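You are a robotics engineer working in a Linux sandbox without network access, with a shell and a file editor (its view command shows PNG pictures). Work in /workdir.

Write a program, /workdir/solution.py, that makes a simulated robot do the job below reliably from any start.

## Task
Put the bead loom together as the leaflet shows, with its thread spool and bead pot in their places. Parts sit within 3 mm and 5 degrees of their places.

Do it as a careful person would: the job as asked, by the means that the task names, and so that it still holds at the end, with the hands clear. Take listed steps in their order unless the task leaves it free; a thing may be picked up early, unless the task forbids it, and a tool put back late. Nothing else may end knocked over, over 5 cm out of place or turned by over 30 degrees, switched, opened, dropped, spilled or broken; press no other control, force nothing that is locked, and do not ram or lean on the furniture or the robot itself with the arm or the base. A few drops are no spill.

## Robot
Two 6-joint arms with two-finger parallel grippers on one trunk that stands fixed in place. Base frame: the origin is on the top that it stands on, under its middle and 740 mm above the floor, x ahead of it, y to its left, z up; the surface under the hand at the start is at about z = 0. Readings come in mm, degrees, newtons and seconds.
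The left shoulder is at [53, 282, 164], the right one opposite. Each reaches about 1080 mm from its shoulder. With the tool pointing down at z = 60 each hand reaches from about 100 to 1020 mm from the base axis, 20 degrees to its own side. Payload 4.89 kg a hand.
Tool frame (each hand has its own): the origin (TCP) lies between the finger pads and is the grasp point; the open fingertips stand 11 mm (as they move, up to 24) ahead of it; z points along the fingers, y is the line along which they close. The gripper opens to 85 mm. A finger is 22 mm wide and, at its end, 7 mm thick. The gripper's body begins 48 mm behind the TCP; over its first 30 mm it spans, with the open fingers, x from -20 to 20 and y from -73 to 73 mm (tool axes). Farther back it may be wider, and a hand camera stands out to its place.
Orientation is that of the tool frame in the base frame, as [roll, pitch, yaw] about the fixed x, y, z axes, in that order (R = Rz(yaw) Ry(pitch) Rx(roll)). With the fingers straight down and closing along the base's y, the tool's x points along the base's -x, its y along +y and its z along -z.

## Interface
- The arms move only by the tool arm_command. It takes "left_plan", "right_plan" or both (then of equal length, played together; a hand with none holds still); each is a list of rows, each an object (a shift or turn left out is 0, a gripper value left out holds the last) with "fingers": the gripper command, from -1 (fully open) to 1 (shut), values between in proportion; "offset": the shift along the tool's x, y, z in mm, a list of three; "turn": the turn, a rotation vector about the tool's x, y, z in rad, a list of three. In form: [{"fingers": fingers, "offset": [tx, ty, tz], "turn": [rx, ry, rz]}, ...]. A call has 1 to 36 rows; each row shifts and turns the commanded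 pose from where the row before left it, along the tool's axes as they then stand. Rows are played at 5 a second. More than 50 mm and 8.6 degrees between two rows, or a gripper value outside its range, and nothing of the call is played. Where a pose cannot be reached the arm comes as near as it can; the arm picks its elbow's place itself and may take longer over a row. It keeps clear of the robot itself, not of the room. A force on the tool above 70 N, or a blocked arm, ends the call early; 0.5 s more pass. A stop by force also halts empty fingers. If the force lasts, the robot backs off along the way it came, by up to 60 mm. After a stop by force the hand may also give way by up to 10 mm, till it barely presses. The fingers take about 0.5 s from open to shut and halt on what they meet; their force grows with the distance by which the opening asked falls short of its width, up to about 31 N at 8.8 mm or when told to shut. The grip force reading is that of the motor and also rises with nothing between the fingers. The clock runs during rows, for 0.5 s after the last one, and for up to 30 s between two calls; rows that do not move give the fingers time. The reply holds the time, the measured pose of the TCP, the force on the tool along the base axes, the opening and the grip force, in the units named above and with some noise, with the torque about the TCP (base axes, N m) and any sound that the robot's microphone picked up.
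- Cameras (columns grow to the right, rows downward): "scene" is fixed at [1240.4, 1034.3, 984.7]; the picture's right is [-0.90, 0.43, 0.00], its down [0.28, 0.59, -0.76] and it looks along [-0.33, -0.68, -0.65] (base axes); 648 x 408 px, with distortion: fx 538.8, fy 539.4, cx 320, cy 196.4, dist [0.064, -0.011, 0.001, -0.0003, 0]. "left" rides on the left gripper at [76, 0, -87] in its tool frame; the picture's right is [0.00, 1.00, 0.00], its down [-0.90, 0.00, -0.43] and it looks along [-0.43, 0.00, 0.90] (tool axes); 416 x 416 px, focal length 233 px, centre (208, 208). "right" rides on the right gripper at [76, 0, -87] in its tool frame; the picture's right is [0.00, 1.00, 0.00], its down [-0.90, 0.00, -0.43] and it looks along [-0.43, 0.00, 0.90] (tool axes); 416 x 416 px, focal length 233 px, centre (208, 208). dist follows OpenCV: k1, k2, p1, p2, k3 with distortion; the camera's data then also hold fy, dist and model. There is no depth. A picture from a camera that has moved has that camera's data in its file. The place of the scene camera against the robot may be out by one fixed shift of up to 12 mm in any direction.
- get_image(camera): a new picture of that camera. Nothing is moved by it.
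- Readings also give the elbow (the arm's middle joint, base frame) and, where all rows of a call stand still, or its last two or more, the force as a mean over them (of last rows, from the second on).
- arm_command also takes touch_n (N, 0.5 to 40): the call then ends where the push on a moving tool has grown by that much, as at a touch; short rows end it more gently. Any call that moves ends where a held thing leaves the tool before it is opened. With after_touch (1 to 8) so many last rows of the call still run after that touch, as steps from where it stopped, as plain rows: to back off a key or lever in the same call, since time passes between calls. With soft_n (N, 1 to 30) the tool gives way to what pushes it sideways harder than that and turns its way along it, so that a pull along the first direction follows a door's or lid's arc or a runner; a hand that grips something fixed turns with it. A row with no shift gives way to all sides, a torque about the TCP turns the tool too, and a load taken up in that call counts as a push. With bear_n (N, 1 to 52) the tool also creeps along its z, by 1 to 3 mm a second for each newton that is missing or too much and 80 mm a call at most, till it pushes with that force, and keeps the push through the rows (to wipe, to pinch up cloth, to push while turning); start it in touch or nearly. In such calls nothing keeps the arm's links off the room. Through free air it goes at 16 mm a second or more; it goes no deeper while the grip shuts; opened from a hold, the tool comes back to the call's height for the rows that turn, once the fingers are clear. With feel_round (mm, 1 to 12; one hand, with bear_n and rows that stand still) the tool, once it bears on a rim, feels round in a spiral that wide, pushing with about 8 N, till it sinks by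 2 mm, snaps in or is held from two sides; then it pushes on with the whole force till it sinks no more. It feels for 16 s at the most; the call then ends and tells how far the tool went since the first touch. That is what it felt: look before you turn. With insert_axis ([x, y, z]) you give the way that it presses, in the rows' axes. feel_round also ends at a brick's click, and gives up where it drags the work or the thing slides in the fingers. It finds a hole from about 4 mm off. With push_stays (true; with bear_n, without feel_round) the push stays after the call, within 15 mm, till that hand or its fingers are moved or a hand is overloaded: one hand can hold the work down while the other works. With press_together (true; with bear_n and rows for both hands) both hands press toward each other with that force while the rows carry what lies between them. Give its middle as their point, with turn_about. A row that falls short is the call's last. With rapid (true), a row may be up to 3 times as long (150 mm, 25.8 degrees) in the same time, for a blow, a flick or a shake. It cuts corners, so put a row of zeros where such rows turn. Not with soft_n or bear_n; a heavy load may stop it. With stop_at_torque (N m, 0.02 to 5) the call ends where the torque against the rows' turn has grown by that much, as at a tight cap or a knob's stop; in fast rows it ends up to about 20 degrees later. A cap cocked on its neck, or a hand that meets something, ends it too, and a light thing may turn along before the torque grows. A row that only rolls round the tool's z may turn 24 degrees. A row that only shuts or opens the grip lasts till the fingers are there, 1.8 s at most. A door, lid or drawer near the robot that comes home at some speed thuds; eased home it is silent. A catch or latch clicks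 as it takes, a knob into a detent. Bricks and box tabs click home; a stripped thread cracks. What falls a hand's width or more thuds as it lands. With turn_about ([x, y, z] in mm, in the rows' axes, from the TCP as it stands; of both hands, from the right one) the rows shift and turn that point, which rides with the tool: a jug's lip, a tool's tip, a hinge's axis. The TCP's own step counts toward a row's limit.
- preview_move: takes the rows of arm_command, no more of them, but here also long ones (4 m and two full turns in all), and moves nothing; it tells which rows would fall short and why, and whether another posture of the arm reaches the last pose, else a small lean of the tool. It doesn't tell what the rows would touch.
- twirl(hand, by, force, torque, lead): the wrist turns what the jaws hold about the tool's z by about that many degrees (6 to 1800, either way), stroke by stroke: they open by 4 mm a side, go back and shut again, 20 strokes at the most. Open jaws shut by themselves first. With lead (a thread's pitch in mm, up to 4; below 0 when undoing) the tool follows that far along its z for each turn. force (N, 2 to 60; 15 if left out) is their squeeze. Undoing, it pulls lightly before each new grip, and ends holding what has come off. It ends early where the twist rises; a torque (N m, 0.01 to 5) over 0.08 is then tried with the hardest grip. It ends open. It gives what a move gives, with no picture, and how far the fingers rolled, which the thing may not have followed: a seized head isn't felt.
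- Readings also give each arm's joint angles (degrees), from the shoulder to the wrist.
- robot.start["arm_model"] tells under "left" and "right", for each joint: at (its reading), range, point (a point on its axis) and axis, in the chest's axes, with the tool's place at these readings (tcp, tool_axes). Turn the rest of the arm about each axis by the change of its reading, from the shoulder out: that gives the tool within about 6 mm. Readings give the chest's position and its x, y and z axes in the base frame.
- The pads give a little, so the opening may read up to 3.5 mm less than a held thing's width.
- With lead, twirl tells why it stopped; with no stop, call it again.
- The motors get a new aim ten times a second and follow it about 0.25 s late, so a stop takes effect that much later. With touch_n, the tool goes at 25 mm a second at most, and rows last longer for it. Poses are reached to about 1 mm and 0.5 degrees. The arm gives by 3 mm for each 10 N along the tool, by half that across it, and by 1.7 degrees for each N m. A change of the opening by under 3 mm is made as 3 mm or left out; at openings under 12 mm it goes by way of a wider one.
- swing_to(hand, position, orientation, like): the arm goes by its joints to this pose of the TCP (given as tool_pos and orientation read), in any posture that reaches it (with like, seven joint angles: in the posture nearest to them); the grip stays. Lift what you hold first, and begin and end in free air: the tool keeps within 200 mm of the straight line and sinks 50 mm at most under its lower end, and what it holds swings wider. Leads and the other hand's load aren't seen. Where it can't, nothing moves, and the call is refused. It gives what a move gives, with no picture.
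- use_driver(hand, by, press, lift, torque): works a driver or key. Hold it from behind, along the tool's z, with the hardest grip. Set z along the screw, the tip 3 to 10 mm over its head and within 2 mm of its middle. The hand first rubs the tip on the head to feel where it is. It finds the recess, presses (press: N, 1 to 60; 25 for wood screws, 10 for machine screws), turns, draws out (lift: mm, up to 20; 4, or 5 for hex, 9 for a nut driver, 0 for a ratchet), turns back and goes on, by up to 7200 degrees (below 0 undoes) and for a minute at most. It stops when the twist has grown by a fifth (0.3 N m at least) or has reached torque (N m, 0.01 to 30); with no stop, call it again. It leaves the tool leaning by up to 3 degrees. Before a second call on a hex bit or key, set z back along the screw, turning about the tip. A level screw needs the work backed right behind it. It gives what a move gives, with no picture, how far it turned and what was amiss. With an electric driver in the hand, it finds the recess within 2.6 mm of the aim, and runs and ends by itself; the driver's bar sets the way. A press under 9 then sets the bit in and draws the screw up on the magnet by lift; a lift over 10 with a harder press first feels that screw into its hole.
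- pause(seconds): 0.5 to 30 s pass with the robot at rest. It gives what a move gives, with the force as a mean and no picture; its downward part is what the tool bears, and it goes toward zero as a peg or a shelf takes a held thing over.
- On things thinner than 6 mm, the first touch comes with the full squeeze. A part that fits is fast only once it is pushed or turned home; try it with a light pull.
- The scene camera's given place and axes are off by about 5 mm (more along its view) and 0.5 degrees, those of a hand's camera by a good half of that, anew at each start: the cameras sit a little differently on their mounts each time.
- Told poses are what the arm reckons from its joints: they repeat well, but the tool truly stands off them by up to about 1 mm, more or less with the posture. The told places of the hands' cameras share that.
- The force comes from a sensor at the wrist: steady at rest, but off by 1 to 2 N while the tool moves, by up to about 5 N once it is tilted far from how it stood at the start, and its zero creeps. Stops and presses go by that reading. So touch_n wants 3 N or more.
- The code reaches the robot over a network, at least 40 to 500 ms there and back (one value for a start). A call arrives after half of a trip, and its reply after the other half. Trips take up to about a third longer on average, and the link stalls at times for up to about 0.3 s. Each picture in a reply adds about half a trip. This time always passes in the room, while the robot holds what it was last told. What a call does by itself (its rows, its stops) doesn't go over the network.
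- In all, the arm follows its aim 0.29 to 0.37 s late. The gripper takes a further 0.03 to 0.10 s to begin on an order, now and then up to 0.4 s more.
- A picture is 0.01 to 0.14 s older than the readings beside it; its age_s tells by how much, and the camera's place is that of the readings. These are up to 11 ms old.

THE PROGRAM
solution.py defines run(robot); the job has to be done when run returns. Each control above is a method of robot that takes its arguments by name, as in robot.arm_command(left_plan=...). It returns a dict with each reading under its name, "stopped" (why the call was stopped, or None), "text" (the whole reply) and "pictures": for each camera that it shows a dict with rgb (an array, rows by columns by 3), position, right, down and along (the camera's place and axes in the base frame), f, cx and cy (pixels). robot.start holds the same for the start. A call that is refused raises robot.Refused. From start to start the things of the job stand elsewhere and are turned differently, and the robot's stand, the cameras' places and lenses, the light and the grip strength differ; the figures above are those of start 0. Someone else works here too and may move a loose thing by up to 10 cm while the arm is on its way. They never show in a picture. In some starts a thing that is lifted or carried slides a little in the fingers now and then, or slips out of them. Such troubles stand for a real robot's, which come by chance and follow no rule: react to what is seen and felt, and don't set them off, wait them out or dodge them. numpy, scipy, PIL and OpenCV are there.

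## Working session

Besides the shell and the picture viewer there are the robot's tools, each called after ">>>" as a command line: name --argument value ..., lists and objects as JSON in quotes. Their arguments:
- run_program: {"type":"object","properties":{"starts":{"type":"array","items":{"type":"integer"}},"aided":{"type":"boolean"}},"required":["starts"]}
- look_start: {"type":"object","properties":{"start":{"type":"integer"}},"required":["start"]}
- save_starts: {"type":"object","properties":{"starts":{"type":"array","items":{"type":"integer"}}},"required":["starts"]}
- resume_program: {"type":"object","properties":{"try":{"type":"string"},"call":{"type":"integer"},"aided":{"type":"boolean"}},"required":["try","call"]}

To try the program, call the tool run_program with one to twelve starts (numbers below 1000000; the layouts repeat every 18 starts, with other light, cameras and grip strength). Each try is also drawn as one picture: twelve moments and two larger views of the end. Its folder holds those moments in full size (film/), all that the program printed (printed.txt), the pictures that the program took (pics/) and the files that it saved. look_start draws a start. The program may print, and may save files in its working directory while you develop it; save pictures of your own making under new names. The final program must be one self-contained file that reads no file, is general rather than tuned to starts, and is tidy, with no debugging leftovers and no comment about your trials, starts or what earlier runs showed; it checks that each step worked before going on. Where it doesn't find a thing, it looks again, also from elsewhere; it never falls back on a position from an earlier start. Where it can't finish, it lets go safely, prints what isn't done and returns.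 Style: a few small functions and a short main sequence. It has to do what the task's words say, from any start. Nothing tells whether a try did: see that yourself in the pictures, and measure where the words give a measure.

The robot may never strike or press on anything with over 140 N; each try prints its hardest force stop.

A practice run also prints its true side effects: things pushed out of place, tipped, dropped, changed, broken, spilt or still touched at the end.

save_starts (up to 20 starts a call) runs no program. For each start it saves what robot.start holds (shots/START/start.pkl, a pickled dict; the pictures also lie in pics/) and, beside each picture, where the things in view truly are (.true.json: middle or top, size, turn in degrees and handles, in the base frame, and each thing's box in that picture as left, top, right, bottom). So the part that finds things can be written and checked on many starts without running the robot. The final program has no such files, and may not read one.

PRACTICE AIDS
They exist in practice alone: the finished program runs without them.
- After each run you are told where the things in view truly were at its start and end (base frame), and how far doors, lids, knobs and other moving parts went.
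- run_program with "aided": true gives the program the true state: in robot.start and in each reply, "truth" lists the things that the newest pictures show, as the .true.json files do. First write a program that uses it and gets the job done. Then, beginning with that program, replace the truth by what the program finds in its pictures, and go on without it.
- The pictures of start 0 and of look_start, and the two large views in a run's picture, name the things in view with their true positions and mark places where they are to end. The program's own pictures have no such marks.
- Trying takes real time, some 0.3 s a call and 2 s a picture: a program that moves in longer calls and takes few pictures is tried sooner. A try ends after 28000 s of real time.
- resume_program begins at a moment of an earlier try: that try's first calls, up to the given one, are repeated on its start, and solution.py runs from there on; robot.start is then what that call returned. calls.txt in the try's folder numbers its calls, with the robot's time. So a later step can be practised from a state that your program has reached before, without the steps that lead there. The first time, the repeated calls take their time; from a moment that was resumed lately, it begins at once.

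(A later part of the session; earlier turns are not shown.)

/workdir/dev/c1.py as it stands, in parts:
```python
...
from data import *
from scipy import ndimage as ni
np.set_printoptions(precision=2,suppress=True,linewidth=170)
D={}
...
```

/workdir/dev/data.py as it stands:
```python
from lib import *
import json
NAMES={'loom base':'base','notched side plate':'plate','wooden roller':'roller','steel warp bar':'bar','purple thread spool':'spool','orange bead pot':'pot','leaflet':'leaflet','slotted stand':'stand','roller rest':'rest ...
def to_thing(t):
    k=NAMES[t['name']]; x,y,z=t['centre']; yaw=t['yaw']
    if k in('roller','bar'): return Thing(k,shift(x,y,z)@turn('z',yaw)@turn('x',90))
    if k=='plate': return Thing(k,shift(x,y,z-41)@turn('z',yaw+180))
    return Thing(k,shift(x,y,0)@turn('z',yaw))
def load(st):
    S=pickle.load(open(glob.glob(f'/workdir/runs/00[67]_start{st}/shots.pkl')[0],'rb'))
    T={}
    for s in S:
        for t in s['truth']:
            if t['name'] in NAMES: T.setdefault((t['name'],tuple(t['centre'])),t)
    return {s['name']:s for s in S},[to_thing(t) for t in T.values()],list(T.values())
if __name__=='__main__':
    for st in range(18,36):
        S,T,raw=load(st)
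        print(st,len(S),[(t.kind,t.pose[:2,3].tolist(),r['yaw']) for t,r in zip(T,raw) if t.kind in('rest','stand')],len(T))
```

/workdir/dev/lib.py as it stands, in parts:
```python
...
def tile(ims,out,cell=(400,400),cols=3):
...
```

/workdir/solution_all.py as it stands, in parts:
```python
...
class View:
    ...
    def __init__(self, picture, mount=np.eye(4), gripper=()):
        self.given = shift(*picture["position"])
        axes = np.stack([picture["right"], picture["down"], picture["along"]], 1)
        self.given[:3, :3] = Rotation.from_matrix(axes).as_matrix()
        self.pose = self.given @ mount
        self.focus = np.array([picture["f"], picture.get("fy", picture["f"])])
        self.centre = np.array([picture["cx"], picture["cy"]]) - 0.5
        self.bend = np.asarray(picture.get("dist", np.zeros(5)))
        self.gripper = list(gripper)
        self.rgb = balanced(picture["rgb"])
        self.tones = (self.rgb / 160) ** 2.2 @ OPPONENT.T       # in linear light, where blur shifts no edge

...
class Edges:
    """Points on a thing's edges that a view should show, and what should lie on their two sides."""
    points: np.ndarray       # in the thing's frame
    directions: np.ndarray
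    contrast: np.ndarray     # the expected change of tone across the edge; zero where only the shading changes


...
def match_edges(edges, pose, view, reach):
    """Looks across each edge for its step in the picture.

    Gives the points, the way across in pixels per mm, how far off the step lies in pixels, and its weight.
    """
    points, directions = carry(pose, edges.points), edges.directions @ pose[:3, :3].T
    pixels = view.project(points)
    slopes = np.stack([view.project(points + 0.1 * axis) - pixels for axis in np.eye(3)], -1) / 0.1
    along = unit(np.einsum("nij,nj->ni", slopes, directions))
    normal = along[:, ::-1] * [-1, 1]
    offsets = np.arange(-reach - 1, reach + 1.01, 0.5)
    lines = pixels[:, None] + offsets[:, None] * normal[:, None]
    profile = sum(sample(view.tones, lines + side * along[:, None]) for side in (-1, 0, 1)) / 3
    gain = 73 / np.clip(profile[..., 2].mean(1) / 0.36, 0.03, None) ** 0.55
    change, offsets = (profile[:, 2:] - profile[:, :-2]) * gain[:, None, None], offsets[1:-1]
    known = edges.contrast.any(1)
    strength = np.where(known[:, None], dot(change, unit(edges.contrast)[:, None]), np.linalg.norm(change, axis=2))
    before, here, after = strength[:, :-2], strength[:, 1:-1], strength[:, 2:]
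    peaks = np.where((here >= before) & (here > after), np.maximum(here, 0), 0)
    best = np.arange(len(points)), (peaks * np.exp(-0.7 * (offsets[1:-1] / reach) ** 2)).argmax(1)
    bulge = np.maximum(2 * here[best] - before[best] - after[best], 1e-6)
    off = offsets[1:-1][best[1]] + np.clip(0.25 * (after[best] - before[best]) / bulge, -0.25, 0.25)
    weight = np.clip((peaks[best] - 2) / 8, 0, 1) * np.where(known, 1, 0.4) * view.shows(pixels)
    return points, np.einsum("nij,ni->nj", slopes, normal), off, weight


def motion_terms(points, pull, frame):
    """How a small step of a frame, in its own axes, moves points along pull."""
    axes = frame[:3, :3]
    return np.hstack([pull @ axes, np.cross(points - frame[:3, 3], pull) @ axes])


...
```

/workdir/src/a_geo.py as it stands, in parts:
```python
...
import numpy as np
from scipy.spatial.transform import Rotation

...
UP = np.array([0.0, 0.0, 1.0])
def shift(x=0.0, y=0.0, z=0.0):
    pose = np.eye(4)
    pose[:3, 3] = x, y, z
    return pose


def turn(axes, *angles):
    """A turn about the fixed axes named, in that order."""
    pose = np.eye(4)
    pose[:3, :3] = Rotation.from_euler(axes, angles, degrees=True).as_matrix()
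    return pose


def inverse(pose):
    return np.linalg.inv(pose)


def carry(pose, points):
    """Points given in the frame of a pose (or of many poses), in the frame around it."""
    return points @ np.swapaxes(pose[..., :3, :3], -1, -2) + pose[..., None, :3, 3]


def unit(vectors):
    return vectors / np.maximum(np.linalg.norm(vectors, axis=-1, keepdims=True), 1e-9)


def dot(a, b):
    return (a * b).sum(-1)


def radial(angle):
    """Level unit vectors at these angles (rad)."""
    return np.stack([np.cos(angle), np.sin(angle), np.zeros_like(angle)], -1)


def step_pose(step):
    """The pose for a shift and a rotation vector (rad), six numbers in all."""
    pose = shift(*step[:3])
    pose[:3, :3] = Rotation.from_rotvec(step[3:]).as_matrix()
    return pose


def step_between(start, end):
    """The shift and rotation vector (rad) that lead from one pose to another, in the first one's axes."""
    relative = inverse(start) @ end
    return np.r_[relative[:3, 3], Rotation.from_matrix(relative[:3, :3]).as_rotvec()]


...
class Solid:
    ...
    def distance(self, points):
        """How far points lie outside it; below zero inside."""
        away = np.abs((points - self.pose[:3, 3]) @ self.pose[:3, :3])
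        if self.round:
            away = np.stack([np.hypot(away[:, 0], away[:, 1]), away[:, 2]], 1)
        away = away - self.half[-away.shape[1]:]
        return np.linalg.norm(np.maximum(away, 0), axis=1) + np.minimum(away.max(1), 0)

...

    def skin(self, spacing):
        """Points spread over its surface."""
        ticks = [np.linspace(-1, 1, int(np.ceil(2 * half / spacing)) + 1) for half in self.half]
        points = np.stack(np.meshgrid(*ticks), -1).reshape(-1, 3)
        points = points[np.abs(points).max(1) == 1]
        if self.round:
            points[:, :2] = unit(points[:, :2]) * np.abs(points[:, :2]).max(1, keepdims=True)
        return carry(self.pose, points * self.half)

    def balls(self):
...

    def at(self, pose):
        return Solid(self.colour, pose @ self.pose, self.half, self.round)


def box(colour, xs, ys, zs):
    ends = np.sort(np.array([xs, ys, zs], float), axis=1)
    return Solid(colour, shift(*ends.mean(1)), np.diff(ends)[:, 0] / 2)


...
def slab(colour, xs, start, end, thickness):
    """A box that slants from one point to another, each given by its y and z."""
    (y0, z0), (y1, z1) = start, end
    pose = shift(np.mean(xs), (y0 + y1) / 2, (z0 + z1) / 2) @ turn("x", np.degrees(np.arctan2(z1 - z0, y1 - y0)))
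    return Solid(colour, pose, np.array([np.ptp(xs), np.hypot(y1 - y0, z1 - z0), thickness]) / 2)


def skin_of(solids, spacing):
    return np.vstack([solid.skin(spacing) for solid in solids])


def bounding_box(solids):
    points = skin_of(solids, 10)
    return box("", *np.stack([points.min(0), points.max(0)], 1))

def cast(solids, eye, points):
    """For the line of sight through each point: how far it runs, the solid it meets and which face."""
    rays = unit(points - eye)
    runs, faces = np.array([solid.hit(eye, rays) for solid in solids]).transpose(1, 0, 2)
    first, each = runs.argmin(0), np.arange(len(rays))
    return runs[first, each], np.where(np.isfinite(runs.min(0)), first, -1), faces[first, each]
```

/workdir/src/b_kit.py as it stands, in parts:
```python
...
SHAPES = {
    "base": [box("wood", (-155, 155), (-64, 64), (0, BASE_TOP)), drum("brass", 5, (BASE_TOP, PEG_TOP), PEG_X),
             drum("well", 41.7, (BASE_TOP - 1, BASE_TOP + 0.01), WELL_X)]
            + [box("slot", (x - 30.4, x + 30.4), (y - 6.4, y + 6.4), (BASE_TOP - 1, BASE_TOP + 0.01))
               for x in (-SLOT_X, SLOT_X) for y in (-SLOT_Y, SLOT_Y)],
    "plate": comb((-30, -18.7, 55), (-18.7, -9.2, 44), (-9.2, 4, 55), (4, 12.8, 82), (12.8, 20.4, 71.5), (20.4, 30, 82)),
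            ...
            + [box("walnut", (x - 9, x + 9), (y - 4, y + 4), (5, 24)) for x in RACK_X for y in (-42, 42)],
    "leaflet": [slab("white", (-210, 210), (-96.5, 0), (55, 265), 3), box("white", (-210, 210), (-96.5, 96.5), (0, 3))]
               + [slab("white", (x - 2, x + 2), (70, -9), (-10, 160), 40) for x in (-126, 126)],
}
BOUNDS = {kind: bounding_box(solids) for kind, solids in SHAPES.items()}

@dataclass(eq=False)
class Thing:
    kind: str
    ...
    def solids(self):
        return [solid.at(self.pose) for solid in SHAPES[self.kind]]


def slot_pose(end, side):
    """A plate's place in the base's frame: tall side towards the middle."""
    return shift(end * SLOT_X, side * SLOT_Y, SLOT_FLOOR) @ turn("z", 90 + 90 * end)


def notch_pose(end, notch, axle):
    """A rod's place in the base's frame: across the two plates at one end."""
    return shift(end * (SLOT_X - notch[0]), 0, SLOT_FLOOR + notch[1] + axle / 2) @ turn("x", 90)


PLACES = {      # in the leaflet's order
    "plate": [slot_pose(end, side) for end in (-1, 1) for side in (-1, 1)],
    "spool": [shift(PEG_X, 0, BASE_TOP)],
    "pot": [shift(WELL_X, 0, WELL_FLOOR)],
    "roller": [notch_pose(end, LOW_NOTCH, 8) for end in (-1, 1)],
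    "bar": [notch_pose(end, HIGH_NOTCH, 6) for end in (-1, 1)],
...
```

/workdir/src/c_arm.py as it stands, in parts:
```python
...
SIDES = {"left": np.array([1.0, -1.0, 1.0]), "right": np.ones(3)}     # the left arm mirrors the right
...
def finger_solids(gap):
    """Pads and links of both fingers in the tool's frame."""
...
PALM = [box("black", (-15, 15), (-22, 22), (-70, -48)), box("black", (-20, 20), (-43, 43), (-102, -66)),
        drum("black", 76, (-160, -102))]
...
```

```bash
cd /workdir && cp -r src /tmp/src_old && cat > src/d_see.py <<'E'


# ---------------------------------------------------------------- pictures

COLOURS = {      # red, green and blue, then how far hue and brightness may stray (as logarithms)
    "table": ((160, 160, 160), 0.035, 0.75), "card": ((172, 164, 155), 0.035, 0.9),
    "white": ((215, 207, 199), 0.08, 0.3), "steel": ((100, 100, 100), 0.07, 0.45),
    "wood": ((186, 144, 99), 0.1, 0.45), "well": ((167, 129, 90), 0.1, 0.5),
    "slot": ((90, 66, 45), 0.14, 0.55), "walnut": ((82, 60, 45), 0.13, 0.5),
    "teal": ((34, 88, 86), 0.45, 0.9), "red": ((140, 43, 41), 0.38, 0.8),
    "brass": ((150, 112, 45), 0.3, 0.9), "orange": ((216, 120, 54), 0.22, 0.6),
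    "purple": ((70, 40, 94), 0.4, 0.8), "glass": ((92, 61, 49), 0.24, 0.6),
    "black": ((30, 28, 26), 0.15, 0.6), "unknown": ((160, 160, 160), 1e-3, 1e-3)}
OPPONENT = np.array([[1, -1, 0], [0.5, 0.5, -1], [0.12, 0.12, 0.12]], np.float32)
GAMMA = 2.2


def hues_of(rgb):
    """Two numbers that shade leaves unchanged, and the brightness."""
    return np.log(np.float32(rgb) + 8) @ np.float32([[1, 0, 1 / 3], [-1, 1, 1 / 3], [0, -1, 1 / 3]])


COLOUR_INDEX = {name: index for index, name in enumerate(COLOURS)}
COLOUR_HUES = hues_of([rgb for rgb, _, _ in COLOURS.values()])
COLOUR_SPANS = np.float32([(hue, hue, brightness) for _, hue, brightness in COLOURS.values()])


def likeness(hues, index):
    """From 0 to 1: how well the hues fit the colour, or the colours, with this index."""
    off = (hues - COLOUR_HUES[index]) / COLOUR_SPANS[index]
    return 1 / (1 + np.einsum("...i,...i", off, off) ** 2)


def commonest_grey(pictures):
    """The colour that most of the pale parts of these pictures have, which is the table's."""
    rgb = np.vstack([cv2.resize(picture["rgb"], (80, 80), interpolation=cv2.INTER_AREA).reshape(-1, 3)
                     for picture in pictures])
    rgb = rgb[(rgb.min(1) > 70) & (rgb.max(1) < 252)]
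    hues = hues_of(rgb)[:, :2]
    alike = np.abs(hues[::50, None] - hues).max(2) < 0.015
    return np.median(rgb[alike[alike.sum(1).argmax()]], axis=0)


class Camera:
    """What has been learnt about a hand's camera: how it sits on its mount and how it renders the table."""

    def __init__(self):
        self.mount, self.grey = np.eye(4), None


class View:
    """A picture, with the place that it was taken from and the parts of the gripper that it shows."""

    def __init__(self, picture, camera, gripper):
        self.camera, self.gripper = camera, gripper
        self.given = shift(*picture["position"])
        axes = np.stack([picture["right"], picture["down"], picture["along"]], 1)
        self.given[:3, :3] = Rotation.from_matrix(axes).as_matrix()
        self.nudge = np.eye(4)
        self.lens = np.array([[picture["f"], 0, picture["cx"] - 0.5], [0, picture["f"], picture["cy"] - 0.5], [0, 0, 1]])
        rgb = np.float32(picture["rgb"] * (160 / camera.grey))
        self.size = np.array(rgb.shape[1::-1])
        self.hues = hues_of(cv2.GaussianBlur(rgb, (0, 0), 0.7))
        self.tones = (rgb / 160) ** GAMMA @ OPPONENT.T       # in linear light, where blur shifts no edge

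    @property
    def pose(self):
        return self.given @ self.camera.mount @ self.nudge

    @property
    def eye(self):
        return self.pose[:3, 3]

    def project(self, points):
        local = carry(inverse(self.pose), points)
        return (local @ self.lens[:2].T / np.maximum(local[..., 2:], 1e-3)).clip(-3e3, 3e3)

    def shows(self, pixels, margin=2):
        return ((pixels > margin) & (pixels < self.size - 1 - margin)).all(-1)

    def rays(self, pixels):
        return np.c_[pixels, np.ones(len(pixels))] @ inverse(self.lens).T @ self.pose[:3, :3].T

    def likeness(self, colour):
        return likeness(self.hues, COLOUR_INDEX[colour])

    def unexplained(self, things):
        """Which pixels show neither the gripper nor one of these things."""
        expected = np.full(self.size[::-1], COLOUR_INDEX["unknown"], np.uint8)
        covered = np.zeros_like(expected)
        solids = [solid for thing in things for solid in thing.solids()]
        for solid in sorted(solids, key=lambda solid: solid.corners()[:, 2].max()) + self.gripper:
            corners = solid.corners()
            if carry(inverse(self.pose), corners)[:, 2].min() > 5:
                outline = cv2.convexHull(np.int32(self.project(corners).round()))
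                image, value = (covered, 1) if solid.colour in ("card", "unknown") else (expected, COLOUR_INDEX[solid.colour])
                cv2.fillConvexPoly(image, outline, value)
                cv2.polylines(image, [outline], True, value, 3)
        return (likeness(self.hues, expected) < 0.3) & (covered == 0)


def sample(image, pixels):
    pixels = np.float32(pixels)
    return cv2.remap(image, pixels[..., 0], pixels[..., 1], cv2.INTER_CUBIC, borderMode=cv2.BORDER_REPLICATE)


# ---------------------------------------------------------------- fitting shapes by their edges

def leeway(shifts, turns, frame=np.eye(4)):
    """How far a pose may be off, along and about a frame's axes: a matrix that turns six unit errors into a step."""
    return np.kron(np.eye(2), frame[:3, :3]) * np.r_[shifts, np.radians(turns)]


ON_TABLE = leeway((8, 8, 0), (0, 0, 5))
ANYWHERE = leeway((8, 8, 4), (4, 4, 5))
ARM_ERROR = leeway((0.5, 0.5, 0.5), (0.1, 0.1, 0.1))
MOUNT_ERROR = leeway((3, 3, 3), (0.3, 0.3, 0.3))


def nudged(kind, poses, steps):
    """Poses of a thing after steps along and about the base axes, taken at its middle."""
    middles = poses @ BOUNDS[kind].pose[:, 3]
    motions = step_pose(steps)
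    motions[..., :3, 3] += middles[..., :3] - (motions[..., :3, :3] @ middles[..., :3, None])[..., 0]
    return motions @ poses


@dataclass
class Edges:
    """Points on a thing's edges that a view should show, and what should lie on their two sides."""
    points: np.ndarray       # in the thing's frame
    directions: np.ndarray
    contrast: np.ndarray     # the expected change of tone across the edge; zero where only the shading changes

    @property
    def trust(self):
        return np.where(self.contrast.any(1), 1, 0.4)


def in_line(thing, other, eye):
    """Whether two things may overlap as seen from eye."""
    towards = np.array([each.middle - eye for each in (thing, other)])
    radii = np.array([np.linalg.norm(BOUNDS[each.kind].half) for each in (thing, other)])
    spans = np.arcsin(np.minimum(radii / np.linalg.norm(towards, axis=1), 1))
    return dot(*unit(towards)) > np.cos(spans.sum())


def visible_edges(thing, view, things):
    own, eye, focus = thing.solids(), view.eye, view.lens[0, 0]
    others = [other for other in things if other is not thing and in_line(thing, other, eye)]
    solids = own + [solid for other in others for solid in other.solids()] + view.gripper
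    spacing = 3 * np.linalg.norm(thing.middle - eye) / focus
    points, directions = map(np.vstack, zip(*[solid.edges(eye, spacing) for solid in own if solid.colour != "unknown"]))
    keep = view.shows(view.project(points), 6) & (np.linalg.norm(np.cross(directions, unit(points - eye)), axis=1) > 0.25)
    if keep.any():
        keep[keep] = cast(solids, eye, points[keep])[0] > np.linalg.norm(points[keep] - eye, axis=1) - 0.4
    if not keep.any():
        return None
    points, directions = points[keep], directions[keep]
    across = unit(np.cross(points - eye, directions)) * np.linalg.norm(points - eye, axis=1, keepdims=True) / focus
    beside = points + np.array([-2.2, -0.6, 0.6, 2.2])[:, None, None] * across
    _, met, faces = (found.reshape(4, -1) for found in cast(solids, eye, beside.reshape(-1, 3)))
    colours = [solid.colour for solid in solids] + ["table"]
    names, tones = np.array(colours)[met], np.array([COLOURS[name][0] for name in colours])[met] @ OPPONENT.T
    clean = (names[0] == names[1]) & (names[2] == names[3]) & (faces[0] == faces[1]) & (faces[2] == faces[3])
    keep = clean & ((names[1] != names[2]) | (faces[1] != faces[2])) & (names != "unknown").all(0)
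    contrast = tones[2] - tones[1]
    contrast[np.linalg.norm(contrast, axis=1) < 25] = 0
    if keep.any():
        return Edges(carry(inverse(thing.pose), points[keep]), directions[keep] @ thing.pose[:3, :3], contrast[keep])


def match_edges(edges, pose, view, reach):
    """Looks across each edge for its step in the picture.

    Gives the points, the way across in pixels per mm, how far off the step lies in pixels, and its weight.
    """
    points, directions = carry(pose, edges.points), edges.directions @ pose[:3, :3].T
    pixels = view.project(points)
    slopes = np.stack([view.project(points + 0.1 * axis) - pixels for axis in np.eye(3)], -1) / 0.1
    along = unit(np.einsum("nij,nj->ni", slopes, directions))
    normal = along[:, ::-1] * [-1, 1]
    offsets = np.arange(-reach - 1, reach + 1.01, 0.5)
    lines = pixels[:, None] + offsets[:, None] * normal[:, None]
    profile = sum(sample(view.tones, lines + side * along[:, None]) for side in (-1, 0, 1)) / 3
    gain = 160 / GAMMA / np.clip(profile[..., 2].mean(1) / 0.36, 0.03, None) ** (1 - 1 / GAMMA)
    change, offsets = (profile[:, 2:] - profile[:, :-2]) * gain[:, None, None], offsets[1:-1]
    known = edges.contrast.any(1)
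    strength = np.where(known[:, None], dot(change, unit(edges.contrast)[:, None]), np.linalg.norm(change, axis=2))
    before, here, after = strength[:, :-2], strength[:, 1:-1], strength[:, 2:]
    peaks = np.where((here >= before) & (here > after), np.maximum(here, 0), 0)
    best = np.arange(len(points)), (peaks * np.exp(-0.7 * (offsets[1:-1] / reach) ** 2)).argmax(1)
    bulge = np.maximum(2 * here[best] - before[best] - after[best], 1e-6)
    off = offsets[1:-1][best[1]] + np.clip(0.25 * (after[best] - before[best]) / bulge, -0.25, 0.25)
    weight = np.clip((peaks[best] - 2) / 8, 0, 1) * edges.trust * view.shows(pixels)
    return points, np.einsum("nij,ni->nj", slopes, normal), off, weight


def motion_terms(points, pull, frame):
    """How a small step of a frame, in its own axes, moves points along pull."""
    axes = frame[:3, :3]
    return np.hstack([pull @ axes, np.cross(points - frame[:3, 3], pull) @ axes])


def fit(leeways, views, things, calibrate=False):
    """Moves things, each within its leeway, till their edges lie on those in the views.

    Tells for each what share of its edges was found. With calibrate, the cameras' mounts are corrected too.
    """
    cameras = {view.camera: MOUNT_ERROR for view in views if calibrate}
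    free = {**leeways, **{view: ARM_ERROR for view in views}, **cameras}
    columns = {key: slice(6 * index, 6 * index + 6) for index, key in enumerate(free)}
    total = np.zeros(6 * len(free))
    for view in views:
        view.nudge = np.eye(4)
    for stage, reach in enumerate((5, 4, 3, 2.5, 2.5, 2.5)):
        if stage in (0, 3):
            edges = {(thing, view): visible_edges(thing, view, things) for thing in leeways for view in views}
        normal, right = np.eye(len(total)), -total
        tally = {thing: np.array([0.0, 4.0]) for thing in leeways}
        for (thing, view), seen in edges.items():
            if seen is None:
                continue
            points, pull, off, weight = match_edges(seen, thing.pose, view, reach)
            tally[thing] += weight @ (np.abs(off) < 1.3), seen.trust.sum()
            terms = np.zeros((len(points), len(total)))
            terms[:, columns[thing]] = motion_terms(points, pull, shift(*thing.middle)) @ free[thing]
            for key in (view, view.camera) if calibrate else (view,):
                terms[:, columns[key]] = -motion_terms(points, pull, view.pose) @ free[key]
            weight = weight / (1 + (off / (0.3 * reach)) ** 2)
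            normal += terms.T * weight @ terms
            right += terms.T * weight @ off
        change = np.linalg.solve(normal, right)
        total += change
        for thing in leeways:
            thing.pose = nudged(thing.kind, thing.pose, free[thing] @ change[columns[thing]])
        for view in views:
            view.nudge = view.nudge @ step_pose(ARM_ERROR @ change[columns[view]])
        for camera in cameras:
            camera.mount = camera.mount @ step_pose(MOUNT_ERROR @ change[columns[camera]])
    return {thing: found / expected for thing, (found, expected) in tally.items()}


# ---------------------------------------------------------------- finding things by their colours

@lru_cache(None)
def speckles(kind):
    """Points scattered over a thing's surface, small pieces getting more than their share; their normals and colours."""
    chance, solids = np.random.default_rng(0), SHAPES[kind]
    shares = np.sqrt([(solid.colour != "unknown") * solid.half @ np.roll(solid.half, 1) for solid in solids])
    found = []
    for solid, count in zip(solids, np.int32(220 * shares / shares.sum())):
        points = carry(solid.pose, chance.uniform(-1, 1, (count, 3)) * solid.half)
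        depths = solid.distance(points)
        normals = unit(np.stack([solid.distance(points + 1e-3 * axis) - depths for axis in np.eye(3)], 1))
        points -= depths[:, None] * normals
        bare = np.all([other.distance(points) > 0.005 for other in solids if other is not solid] + [depths < np.inf], 0)
        found.append(np.c_[points, normals, np.full(count, COLOUR_INDEX[solid.colour])][bare])
    found = np.vstack(found)
    return found[:, :3], found[:, 3:6], np.int32(found[:, 6])


class Search:
    """Judges poses of one kind of thing by the colours that views show where known things don't explain them."""

    def __init__(self, kind, views, things):
        self.kind, self.views, self.chance = kind, views, np.random.default_rng(len(things))
        self.points, self.normals, colours = speckles(kind)
        colours, self.layers = np.unique(colours, return_inverse=True)
        self.votes = [(np.stack([likeness(view.hues, index) for index in colours]) - view.likeness("table"))
                      * view.unexplained(things) for view in views]

    def scores(self, poses):
        """From -1, where a pose would cover bare table, to 1."""
        total, weights = 0, 0.1 * len(self.points)
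        for view, votes in zip(self.views, self.votes):
            local = inverse(view.pose) @ poses
            x, y, depth = np.moveaxis(np.float32(view.lens @ local[:, :3]) @ np.float32(np.c_[self.points, np.ones(len(self.points))].T), 1, 0)
            x, y = (np.int32((value / np.maximum(depth, 1)).clip(-1, limit) + 0.5) for value, limit in zip((x, y), view.size))
            towards = unit(np.einsum("nij,ni->nj", local[:, :3, :3], -(local @ BOUNDS[self.kind].pose[:, 3])[:, :3]))
            shown = (x > 0) & (x < view.size[0]) & (y > 0) & (y < view.size[1]) & (depth > 1)
            weight = np.maximum(np.float32(towards) @ np.float32(self.normals.T), 0) * shown
            total = total + dot(weight, votes[self.layers, y * shown, x * shown])
            weights = weights + weight.sum(1)
        return total / weights

    def guesses(self, count):
        """Poses at rest that put some point of the thing on some pixel of its colour."""
        sightings = [(layer, view.eye, view.rays(np.argwhere(votes[layer] > 0.5)[:, ::-1]))
                     for view, votes in zip(self.views, self.votes) for layer in range(len(votes))]
        poses = [np.zeros((0, 4, 4))]
        for layer in set(self.layers):
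            rays = np.vstack([np.c_[np.tile(eye, (len(rays), 1)), rays] for each, eye, rays in sightings if each == layer])
            rays = rays[(rays[:, 5] < -0.1) & within_reach(rays[:, :3] - rays[:, 3:] * rays[:, 2:3] / rays[:, 5:])]
            if len(rays):
                eyes, rays = np.hsplit(self.chance.choice(rays, int(count * np.mean(self.layers == layer))), 2)
                spins = step_pose(np.outer(self.chance.uniform(0, 2 * np.pi, len(rays)), np.r_[0, 0, 0, UP]))
                batch = spins @ self.chance.choice(ATTITUDES[self.kind], len(rays))
                if self.kind in PLACES:
                    batch[:, 2, 3] += self.chance.choice([0, 0, 0, 6, 6, 12, 20, 20, 45, 75], len(rays))
                points = carry(batch, self.chance.choice(self.points[self.layers == layer], len(rays))[:, None])[:, 0]
                batch[:, :3, 3] += eyes + rays * (points - eyes)[:, 2:] / rays[:, 2:] - points
                poses.append(batch)
        return np.vstack(poses)

    def climb(self, poses, spread):
        """The best pose that random steps find near each of these, and its score."""
        for scale in np.geomspace(1.5, 0.15, 10):
            steps = scale * self.chance.normal(size=(len(poses), 28, 6)) * (self.chance.random((len(poses), 28, 6)) < 0.6)
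            steps[:, 0] = 0
            trials = nudged(self.kind, poses[:, None], steps @ spread.T)
            scores = self.scores(trials.reshape(-1, 4, 4)).reshape(trials.shape[:2])
            poses = trials[np.arange(len(poses)), scores.argmax(1)]
        return poses, scores.max(1)


def within_reach(points):
    return (points[:, 0] > 200) & (points[:, 0] < 1120) & (np.abs(points[:, 1]) < 720)


def find(kind, views, things):
    """The likeliest thing of this kind that the views show beside the known ones, or None."""
    search = Search(kind, views, things)
    poses = search.guesses(6000)
    if not len(poses):
        return None
    spread = ANYWHERE if kind in PLACES else ON_TABLE
    wide = spread * ([max(1, BOUNDS[kind].half.max() / 50)] * 3 + [2] * 3)
    poses, scores = search.climb(poses[np.argsort(-search.scores(poses))[:24]], wide)
    best, best_merit, tried = None, 0.0, []
    for pose in poses[np.argsort(-scores)][:(scores > 0.6 * scores.max()).sum()]:
        if len(tried) < 3 and all(np.linalg.norm(Thing(kind, pose).middle - middle) > 15 for middle in tried):
            tried.append(Thing(kind, pose).middle)
            for flip in (0, 180) if kind in ("base", "plate") else (0,):
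                thing = Thing(kind, pose @ turn("z", flip))
                quality = fit({thing: spread}, views, things)[thing]
                merit = quality * search.scores(thing.pose[None])[0]
                if merit > best_merit:
                    best, best_merit = thing, merit
                    best.info = round(quality, 2), round(merit / quality, 2)
    return best
E
python3 - <<'E'
s=open('src/a_geo.py').read()
s=s.replace('''def step_pose(step):
    """The pose for a shift and a rotation vector (rad), six numbers in all."""
    pose = shift(*step[:3])
    pose[:3, :3] = Rotation.from_rotvec(step[3:]).as_matrix()
    return pose
''','''def step_pose(steps):
    """The pose for each step: a shift and a rotation vector (rad), six numbers in all."""
    poses = np.tile(np.eye(4), steps.shape[:-1] + (1, 1))
    poses[..., :3, :3] = Rotation.from_rotvec(steps[..., 3:].reshape(-1, 3)).as_matrix().reshape(steps.shape[:-1] + (3, 3))
    poses[..., :3, 3] = steps[..., :3]
    return poses
''')
s=s.replace('''    def skin(self, spacing):
        """Points spread over its surface."""
        ticks = [np.linspace(-1, 1, int(np.ceil(2 * half / spacing)) + 1) for half in self.half]
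        points = np.stack(np.meshgrid(*ticks), -1).reshape(-1, 3)
        points = points[np.abs(points).max(1) == 1]
        if self.round:
            points[:, :2] = unit(points[:, :2]) * np.abs(points[:, :2]).max(1, keepdims=True)
        return carry(self.pose, points * self.half)
''','''    def corners(self):
        """Points whose hull is its shape."""
        return carry(self.pose, (DRUM_CORNERS if self.round else BOX_CORNERS) * self.half)
''')
s=s.replace('''@dataclass
class Solid:''','''BOX_CORNERS = np.array(list(product((-1, 1), repeat=3)))
DRUM_CORNERS = np.vstack([radial(np.arange(16) * np.pi / 8) + side * UP for side in (-1, 1)])


@dataclass
class Solid:''')
s=s.replace('''def skin_of(solids, spacing):
    return np.vstack([solid.skin(spacing) for solid in solids])


def bounding_box(solids):
    points = skin_of(solids, 10)
''','''def corners_of(solids):
    return np.vstack([solid.corners() for solid in solids])


def bounding_box(solids):
    points = corners_of(solids)
''')
s=s.replace('''    def at(self, pose):
        return Solid(self.colour, pose @ self.pose, self.half, self.round)''','''    def at(self, pose, grown=0.0):
        return Solid(self.colour, pose @ self.pose, self.half + grown, self.round)''')
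open('src/a_geo.py','w').write(s)
s=open('src/b_kit.py').read()
s=s.replace('''slab("white", (-210, 210), (-96.5, 0), (55, 265), 3), box("white", (-210, 210), (-96.5, 96.5), (0, 3))]
               + [slab("white", (x - 2, x + 2)''','''slab("card", (-210, 210), (-96.5, 0), (55, 265), 3), box("card", (-210, 210), (-96.5, 96.5), (0, 3))]
               + [slab("unknown", (x - 2, x + 2)''')
s=s.replace('''        return [solid.at(self.pose) for solid in SHAPES[self.kind]]
''','''        return [solid.at(self.pose) for solid in SHAPES[self.kind]]

    @property
    def middle(self):
        return (self.pose @ BOUNDS[self.kind].pose)[:3, 3]


def resting(kind, *attitudes):
    """Poses of a thing that lies on the table, turned in these ways."""
    return np.array([shift(0, 0, -corners_of(Thing(kind, pose).solids())[:, 2].min()) @ pose for pose in attitudes])


ATTITUDES = {kind: np.eye(4)[None] for kind in SHAPES} | {
    "plate": resting("plate", np.eye(4), turn("x", 90), turn("x", -90), turn("y", 90), turn("y", -90)),
    "roller": resting("roller", turn("x", 90)), "bar": resting("bar", turn("x", 90)),
    "spool": resting("spool", np.eye(4), turn("x", 90)),
    "pot": resting("pot", np.eye(4), turn("x", 90), turn("x", 180))}
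''')
open('src/b_kit.py','w').write(s)
s=open('src/c_arm.py').read()
s=s.replace('"black"','"unknown"')
open('src/c_arm.py','w').write(s)
E
cat > dev/p1.py <<'E'
import sys,time; sys.path.insert(0,'/workdir/dev')
from data import *
np.set_printoptions(precision=1,suppress=True,linewidth=170)
def mkview(s,cam): return View(s['pic'],cam,[x.at(s['T'],2) for x in finger_solids(s['gap'])+PALM])
def survey(run,names=('high','low')):
    S=pickle.load(open(glob.glob(f'/workdir/runs/{run}/shots.pkl')[0],'rb'))
    sv=[s for s in S if s['name'].startswith(names) and s['hand']!='scene']
    cams={h:Camera() for h in SIDES}
    for h,c in cams.items(): c.grey=commonest_grey([s['pic'] for s in sv if s['hand']==h])
    T={}
    for s in sv:
        for t in s['truth']:
            if t['name'] in NAMES: T.setdefault((t['name'],tuple(t['centre'])),t)
    return S,cams,[mkview(s,cams[s['hand']]) for s in sv],[to_thing(t) for t in T.values()]
def err(t,T):
    c=[x for x in T if x.kind==t.kind]
    n=min(c,key=lambda x:np.linalg.norm(x.middle-t.middle))
    d=t.middle-n.middle
    if t.kind in('roller','bar','spool'): a=np.degrees(np.arccos(min(1,abs(t.pose[:3,2]@n.pose[:3,2]))))
    elif t.kind=='pot': a=np.degrees(np.arccos(min(1,t.pose[:3,2]@n.pose[:3,2])))
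    else:
        a=np.degrees(np.linalg.norm(step_between(t.pose,n.pose)[3:]))
        if t.kind in('stand','rest'): a=min(a,180-a)
    return d,a
if __name__=='__main__':
  for run in sys.argv[1:]:
    S,cams,V,T=survey(run); print(run,[c.grey for c in cams.values()])
    K=[]
    for kind,n in(('leaflet',2),('base',1),('plate',4),('stand',1),('rest',1),('spool',1),('pot',1),('roller',2),('bar',2)):
        for i in range(n+1):
            t0=time.time(); t=find(kind,V,K)
            if t is None: print(kind,'none'); continue
            d,a=err(t,T); print(' ' if i<n else '   extra',kind,t.info,d,round(a,1),f'{time.time()-t0:.1f}s')
            if i<n: K.append(t)
            if kind=='base' and i==0: print('  calib',fit({t:ON_TABLE},V,K,True).values(),err(t,T),[step_between(np.eye(4),c.mount)*[1,1,1,57,57,57] for c in cams.values()])
E
export OMP_NUM_THREADS=1; python3 dev/p1.py 012_start41
```

```text
012_start41 [array([170., 167., 158.]), array([184., 183., 175.])]
  leaflet (np.float64(0.61), np.float64(0.58)) [-0.3  0.8  0. ] 0.1 1.1s
  leaflet (np.float64(0.72), np.float64(0.43)) [2.8 1.1 0. ] 0.2 1.0s
   extra leaflet (np.float64(0.16), np.float64(0.48)) [-384.7 -552.5    0. ] 19.3 0.9s
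  base (np.float64(0.89), np.float64(0.49)) [ 1.  -0.1 -0. ] 0.2 1.2s
  calib dict_values([np.float64(0.891554244121805)]) (array([-0.1, -0.1, -0. ]), np.float64(0.34594602732861035)) [array([ 1.1, -2.1, -0.5,  0.1, -0.3,  0.1]), array([ 1.6,  2.1, -3.4,  0.2, -0.2,  0.2])]
   extra base (np.float64(0.28), np.float64(0.23)) [-649.9  -25.9   -0. ] 104.2 1.3s
  plate (np.float64(0.3), np.float64(0.46)) [  0.3 -17.6   5. ] 162.4 1.3s
  plate (np.float64(0.25), np.float64(0.36)) [  4.7  19.2 -32.7] 179.3 1.2s
  plate (np.float64(0.26), np.float64(0.23)) [ -2.3  16.7 -56.8] 159.4 1.4s
  plate (np.float64(0.56), np.float64(0.18)) [ 0.6 -2.7 -0.6] 10.8 1.2s
   extra plate (np.float64(0.31), np.float64(0.13)) [22.9 -5.7 -3.9] 108.1 1.5s
  stand (np.float64(0.15), np.float64(0.54)) [-624.3  311.1   -0. ] 79.5 1.0s
   extra stand (np.float64(0.11), np.float64(0.55)) [-665.7 1046.    -0. ] 82.4 1.0s
  rest (np.float64(0.04), np.float64(0.37)) [-571.7  409.3    0. ] 72.4 1.1s
   extra rest (np.float64(0.7), np.float64(0.28)) [ 0.3  1.5 -0. ] 0.4 1.2s
  spool (np.float64(0.04), np.float64(0.61)) [-262.4 -647.8   87.3] 12.0 0.8s
spool none
  pot (np.float64(0.26), np.float64(0.43)) [122.3  -7.5 -20.6] 130.8 0.9s
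   extra pot (np.float64(0.17), np.float64(0.38)) [-507.8 -282.7   39.7] 162.2 0.9s
  roller (np.float64(0.41), np.float64(0.31)) [-787.6  -44.4   18.6] 38.4 1.0s
  roller (np.float64(0.24), np.float64(0.3)) [-790.     8.7   17.9] 20.9 1.0s
   extra roller (np.float64(0.39), np.float64(0.3)) [-783.5  -30.4   23.4] 52.1 1.0s
  bar (np.float64(0.56), np.float64(0.63)) [-623.9 -393.9   11.5] 22.0 0.9s
  bar (np.float64(0.51), np.float64(0.59)) [-619.9 -490.4   24. ] 25.1 1.1s
   extra bar (np.float64(0.65), np.float64(0.53)) [-603.5 -385.2   20.8] 34.0 1.0s
```

```bash
cd /workdir && python3 - <<'E'
s=open('src/d_see.py').read()
s=s.replace('''# ---------------------------------------------------------------- finding things by their colours
''','''# ---------------------------------------------------------------- the table

CELL = 5.0
CELLS = np.stack(np.meshgrid(np.arange(140, 1200, CELL), np.arange(-900, 900, CELL), [0.0], indexing="ij"), -1)[:, :, 0]
KIT_BEYOND = 420.0       # the kit lies on the far part of the table


def colour_map(colours, views, things):
    """For each cell of the table's plane, the share of views that show one of the colours there; NaN if none shows it."""
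    votes, counts = np.zeros((2,) + CELLS.shape[:2])
    for view in views:
        pixels = view.project(CELLS)
        x, y = np.int32(pixels.round().clip(0, view.size - 1)).transpose(2, 0, 1)
        shown = view.shows(pixels) & view.unexplained(things)[y, x]
        votes += shown & (np.max([view.likeness(colour) for colour in colours], 0)[y, x] > 0.4)
        counts += shown
    return votes / np.where(counts > 0, counts, np.nan)


def largest_patch(mask):
    labels = ndimage.label(mask)[0]
    return labels == 1 + np.bincount(labels.ravel(), minlength=2)[1:].argmax()


def table_top(views, things):
    """Which cells lie on the table."""
    bare = largest_patch(ndimage.binary_opening(colour_map(["table"], views, things) > 0.55, iterations=3))
    return cv2.fillConvexPoly(np.uint8(bare), cv2.convexHull(cv2.findNonZero(np.uint8(bare))), 1) > 0


def look_up(cells, points):
    """What a map of the cells holds at these points."""
    index = np.int32(((points[..., :2] - CELLS[0, 0, :2]) / CELL).round().clip(0, np.array(cells.shape) - 1))
    return cells[index[..., 0], index[..., 1]]


# ---------------------------------------------------------------- finding things by their colours
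''')
s=s.replace('''    def rays(self, pixels):
        return np.c_[pixels, np.ones(len(pixels))] @ inverse(self.lens).T @ self.pose[:3, :3].T
''','''    def ground(self):
        """Where each pixel's line of sight meets the table's plane."""
        pixels = np.stack(np.meshgrid(*map(np.arange, self.size), [1]), -1)[:, :, 0]
        rays = np.float32(pixels) @ np.float32(self.pose[:3, :3] @ inverse(self.lens)).T
        return self.eye - rays * self.eye[2] / np.minimum(rays[..., 2:], -1e-3)
''')
a=s.index('class Search:'); b=s.index('    def climb(')
s=s[:a]+'''class Search:
    """Judges poses of one kind of thing by the colours that views show where known things don't explain them."""

    def __init__(self, kind, views, things, area=None):
        self.kind, self.views, self.chance = kind, views, np.random.default_rng(len(things))
        self.points, self.normals, colours = speckles(kind)
        colours, self.layers = np.unique(colours, return_inverse=True)
        self.open = [view.unexplained(things) & (area is None or look_up(area, view.ground())) for view in views]
        self.votes = [np.stack([likeness(view.hues, index) for index in colours]) - view.likeness("table")
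                      for view in views]

    def scores(self, poses):
        """From -1, where a pose would cover bare table, to 1."""
        points = np.float32(np.c_[self.points, np.ones(len(self.points))].T)
        total, weights = 0, 0.3 * len(self.points)
        for view, is_open, votes in zip(self.views, self.open, self.votes):
            local = inverse(view.pose) @ poses
            x, y, depth = np.moveaxis(np.float32(view.lens @ local[:, :3]) @ points, 1, 0)
            x, y = (np.int32((value / np.maximum(depth, 1)).clip(0, limit - 1) + 0.5) for value, limit in zip((x, y), view.size))
            shown = (x > 0) & (x < view.size[0] - 1) & (y > 0) & (y < view.size[1] - 1) & (depth > 1) & is_open[y, x]
            towards = unit(np.einsum("nij,ni->nj", local[:, :3, :3], -(local @ BOUNDS[self.kind].pose[:, 3])[:, :3]))
            weight = np.maximum(np.float32(towards) @ np.float32(self.normals.T), 0) * shown
            total, weights = total + dot(weight, votes[self.layers, y, x]), weights + weight.sum(1)
        return total / weights

    def guesses(self, count):
        """Poses at rest that put some point of the thing on some pixel of its colour."""
        poses, grounds = [np.zeros((0, 4, 4))], [view.ground() for view in self.views]
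        for layer in set(self.layers):
            spots = [ground[is_open & (votes[layer] > 0.5)] for ground, is_open, votes in zip(grounds, self.open, self.votes)]
            sights = np.vstack([np.c_[each, view.eye - each] for each, view in zip(spots, self.views)])
            share = int(count * np.mean(self.layers == layer)) if len(sights) else 0
            spots, rays = np.hsplit(self.chance.choice(sights, share), 2)
            spins = step_pose(np.outer(self.chance.uniform(0, 2 * np.pi, share), np.r_[0, 0, 0, UP]))
            batch = spins @ self.chance.choice(ATTITUDES[self.kind], share)
            if self.kind in PLACES:
                batch[:, 2, 3] += self.chance.choice([0, 0, 0, 6, 6, 12, 20, 20, 45, 75], share)
            points = carry(batch, self.chance.choice(self.points[self.layers == layer], share)[:, None])[:, 0]
            batch[:, :3, 3] += spots + rays * points[:, 2:] / rays[:, 2:] - points
            poses.append(batch)
        return np.vstack(poses)

'''+s[b:]
a=s.index('def within_reach'); b=s.index('def find(')
s=s[:a]+s[b:]
s=s.replace('''def find(kind, views, things):''','''def find(kind, views, things, area):''').replace("search = Search(kind, views, things)\n    poses = search.guesses","search = Search(kind, views, things, area)\n    poses = search.guesses")
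s=s.replace("round(quality, 2), round(merit / quality, 2)","round(float(quality), 2), round(float(merit / quality), 2)")
open('src/d_see.py','w').write(s)
s=open('src/a_geo.py').read()
s=s.replace("from scipy.spatial.transform","from scipy import ndimage\nfrom scipy.spatial.transform")
open('src/a_geo.py','w').write(s)
s=open('dev/p1.py').read()
s=s.replace("    K=[]\n","    K=[]; top=table_top(V,K); area=top&(CELLS[...,0]>KIT_BEYOND); ij=np.argwhere(top); print('table',CELLS[tuple(ij.min(0))],CELLS[tuple(ij.max(0))],[t.pose[1,3] for t in T if t.kind=='leaflet'])\n").replace("find(kind,V,K)","find(kind,V,K,area)")
s=s.replace("            if kind=='base' and i==0: print","            if kind=='leaflet' and i==1: cv2.imwrite('/workdir/v/map_'+run+'.png',np.uint8(np.dstack([top*100,np.nan_to_num(colour_map(['table'],V,K),nan=.3)*255,np.nan_to_num(colour_map(['wood','walnut'],V,K))*255])))\n            if kind=='base' and i==0: print")
open('dev/p1.py','w').write(s)
E
export OMP_NUM_THREADS=1; python3 dev/p1.py 012_start41 & python3 dev/p1.py 012_start64 > /tmp/o2; wait; cat /tmp/o2
```

```text
012_start41 [array([170., 167., 158.]), array([184., 183., 175.])]
table [ 565. -540.    0.] [1060.  660.    0.] [np.float64(-200.0), np.float64(285.0)]
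  leaflet (0.34, 0.22) [ -2.3 -15.8   0. ] 0.7 1.4s
  leaflet (0.18, 0.2) [-0.5 39.7  0. ] 3.5 1.3s
   extra leaflet (0.74, 0.05) [ 2.7  1.1 -0. ] 0.0 1.3s
  base (0.87, 0.69) [ 0.9 -0.1  0. ] 0.2 1.3s
  calib dict_values([np.float64(0.876562413504738)]) (array([-0.1, -0.1,  0. ]), np.float64(0.34437372721219295)) [array([ 1.1, -2.1, -0.5,  0.1, -0.3,  0.1]), array([ 1.6,  2.1, -3.3,  0.2, -0.2,  0.2])]
   extra base (0.83, 0.18) [-0.1 -0.   0. ] 179.7 1.8s
  plate (0.3, 0.69) [ -6.8  16.1 -12.2] 135.0 1.3s
  plate (0.84, 0.58) [-0.2  0.8  0.9] 2.0 1.3s
  plate (0.86, 0.5) [-0.3 -0.3  1. ] 0.6 1.4s
  plate (0.85, 0.35) [ 0.6 -1.1  1. ] 3.5 1.6s
   extra plate (0.85, 0.37) [-0.4  0.1  0.5] 1.2 1.5s
  stand (0.76, 0.59) [ 87.3 643.    0. ] 13.3 1.1s
   extra stand (0.88, 0.31) [ 0.  -0.1 -0. ] 0.0 1.1s
  rest (0.37, 0.09) [ -89.5 -640.2    0. ] 13.8 1.4s
   extra rest (0.82, 0.11) [1.1 1.6 0. ] 0.1 1.3s
  spool (0.8, 0.36) [-0.8  0.6 -0.5] 2.9 0.9s
   extra spool (0.1, 0.3) [-68.9  78.4 -20.8] 69.3 1.0s
  pot (0.92, 0.42) [1.2 2.8 1.3] 5.1 0.9s
   extra pot (0.33, 0.19) [ -24.  -523.4   -2. ] 163.5 1.1s
  roller (0.79, 0.4) [ 1.8  0.2 -0.9] 0.7 1.2s
  roller (0.76, 0.27) [0.1 0.6 2.4] 1.0 1.2s
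   extra roller (0.13, 0.24) [-131.8  -39.     6.6] 15.2 1.1s
bar none
bar none
bar none
012_start64 [array([156., 153., 138.]), array([141., 142., 127.])]
table [ 140. -645.    0.] [1055.  555.    0.] [np.float64(185.0), np.float64(-285.0)]
  leaflet (0.34, 0.42) [-20.7 -25.3  -0. ] 4.2 1.3s
  leaflet (0.73, 0.42) [-1.3 -0.4 -0. ] 0.1 1.3s
   extra leaflet (0.68, 0.11) [-6.7  0.9 -0. ] 0.0 1.2s
  base (0.87, 0.68) [-1.9 -0.2  0. ] 0.1 1.9s
  calib dict_values([np.float64(0.8940451871577302)]) (array([-0.5, -0.3,  0. ]), np.float64(0.02444287059676223)) [array([ 1.2,  1. , -1.6,  0.1,  0. ,  0.2]), array([-0.2,  2.5,  3.5,  0. ,  0.1,  0.1])]
   extra base (0.17, 0.31) [179.  276.7   0. ] 132.0 1.8s
  plate (0.85, 0.62) [-1.2  0.   3.4] 1.7 1.2s
  plate (0.32, 0.47) [ 3.5  7.5 -4.1] 176.1 1.2s
  plate (0.59, 0.21) [ 15.    2.4 -20.6] 167.4 1.2s
  plate (0.55, 0.26) [ 7.2 -2.6 -9.3] 178.4 1.4s
   extra plate (0.4, 0.11) [-18.6 -19.3   3.7] 113.3 1.3s
  stand (0.64, 0.51) [ 47.7 621.6   0. ] 5.4 1.2s
   extra stand (0.9, 0.33) [-0.5 -0.7 -0. ] 0.2 1.1s
  rest (0.61, 0.22) [ -51.3 -623.     0. ] 5.8 1.2s
   extra rest (0.73, 0.11) [-0.5  0.2  0. ] 0.3 1.4s
  spool (0.82, 0.54) [-0.8  1.1  1.5] 3.6 0.9s
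   extra spool (0.15, 0.2) [-328.9  128.2   45.9] 14.6 0.9s
  pot (0.67, 0.33) [ 0.6 -0.8  2. ] 7.7 1.0s
   extra pot (0.25, 0.24) [274.2  -1.4 -13.6] 173.2 0.9s
  roller (0.78, 0.46) [-0.4 -0.2  0.3] 0.4 1.3s
  roller (0.7, 0.4) [-0.2  0.1 -1.5] 0.7 1.2s
   extra roller (0.21, 0.26) [  -9.4 -189.8   -7. ] 16.1 1.1s
  bar (0.34, 0.22) [ 68.  -77.6   3.6] 12.5 1.2s
  bar (0.22, 0.25) [ 25.1 -50.4  12.4] 42.1 1.3s
   extra bar (0.62, 0.2) [ 0.3 -0.1 -3.7] 4.8 1.3s
```

```bash
cd /workdir && cat > /tmp/t.py <<'E'
import sys; sys.path.insert(0,'/workdir/dev')
from p1 import *
ims=[]
for st in (41,42,58,61,62,63,64,65):
    S,cams,V,T=survey(f'012_start{st}')
    m=colour_map(['table'],V,[]); f=colour_map(['wood','walnut'],V,[])
    im=np.uint8(np.dstack([np.isnan(m)*200,np.nan_to_num(m)*255,np.nan_to_num(f)*255]))[::-1,::-1]
    ims.append(im)
tile(ims,'/workdir/v/a.png',(450,265),3)
E
python3 /tmp/t.py
```

```text
(no output)
```

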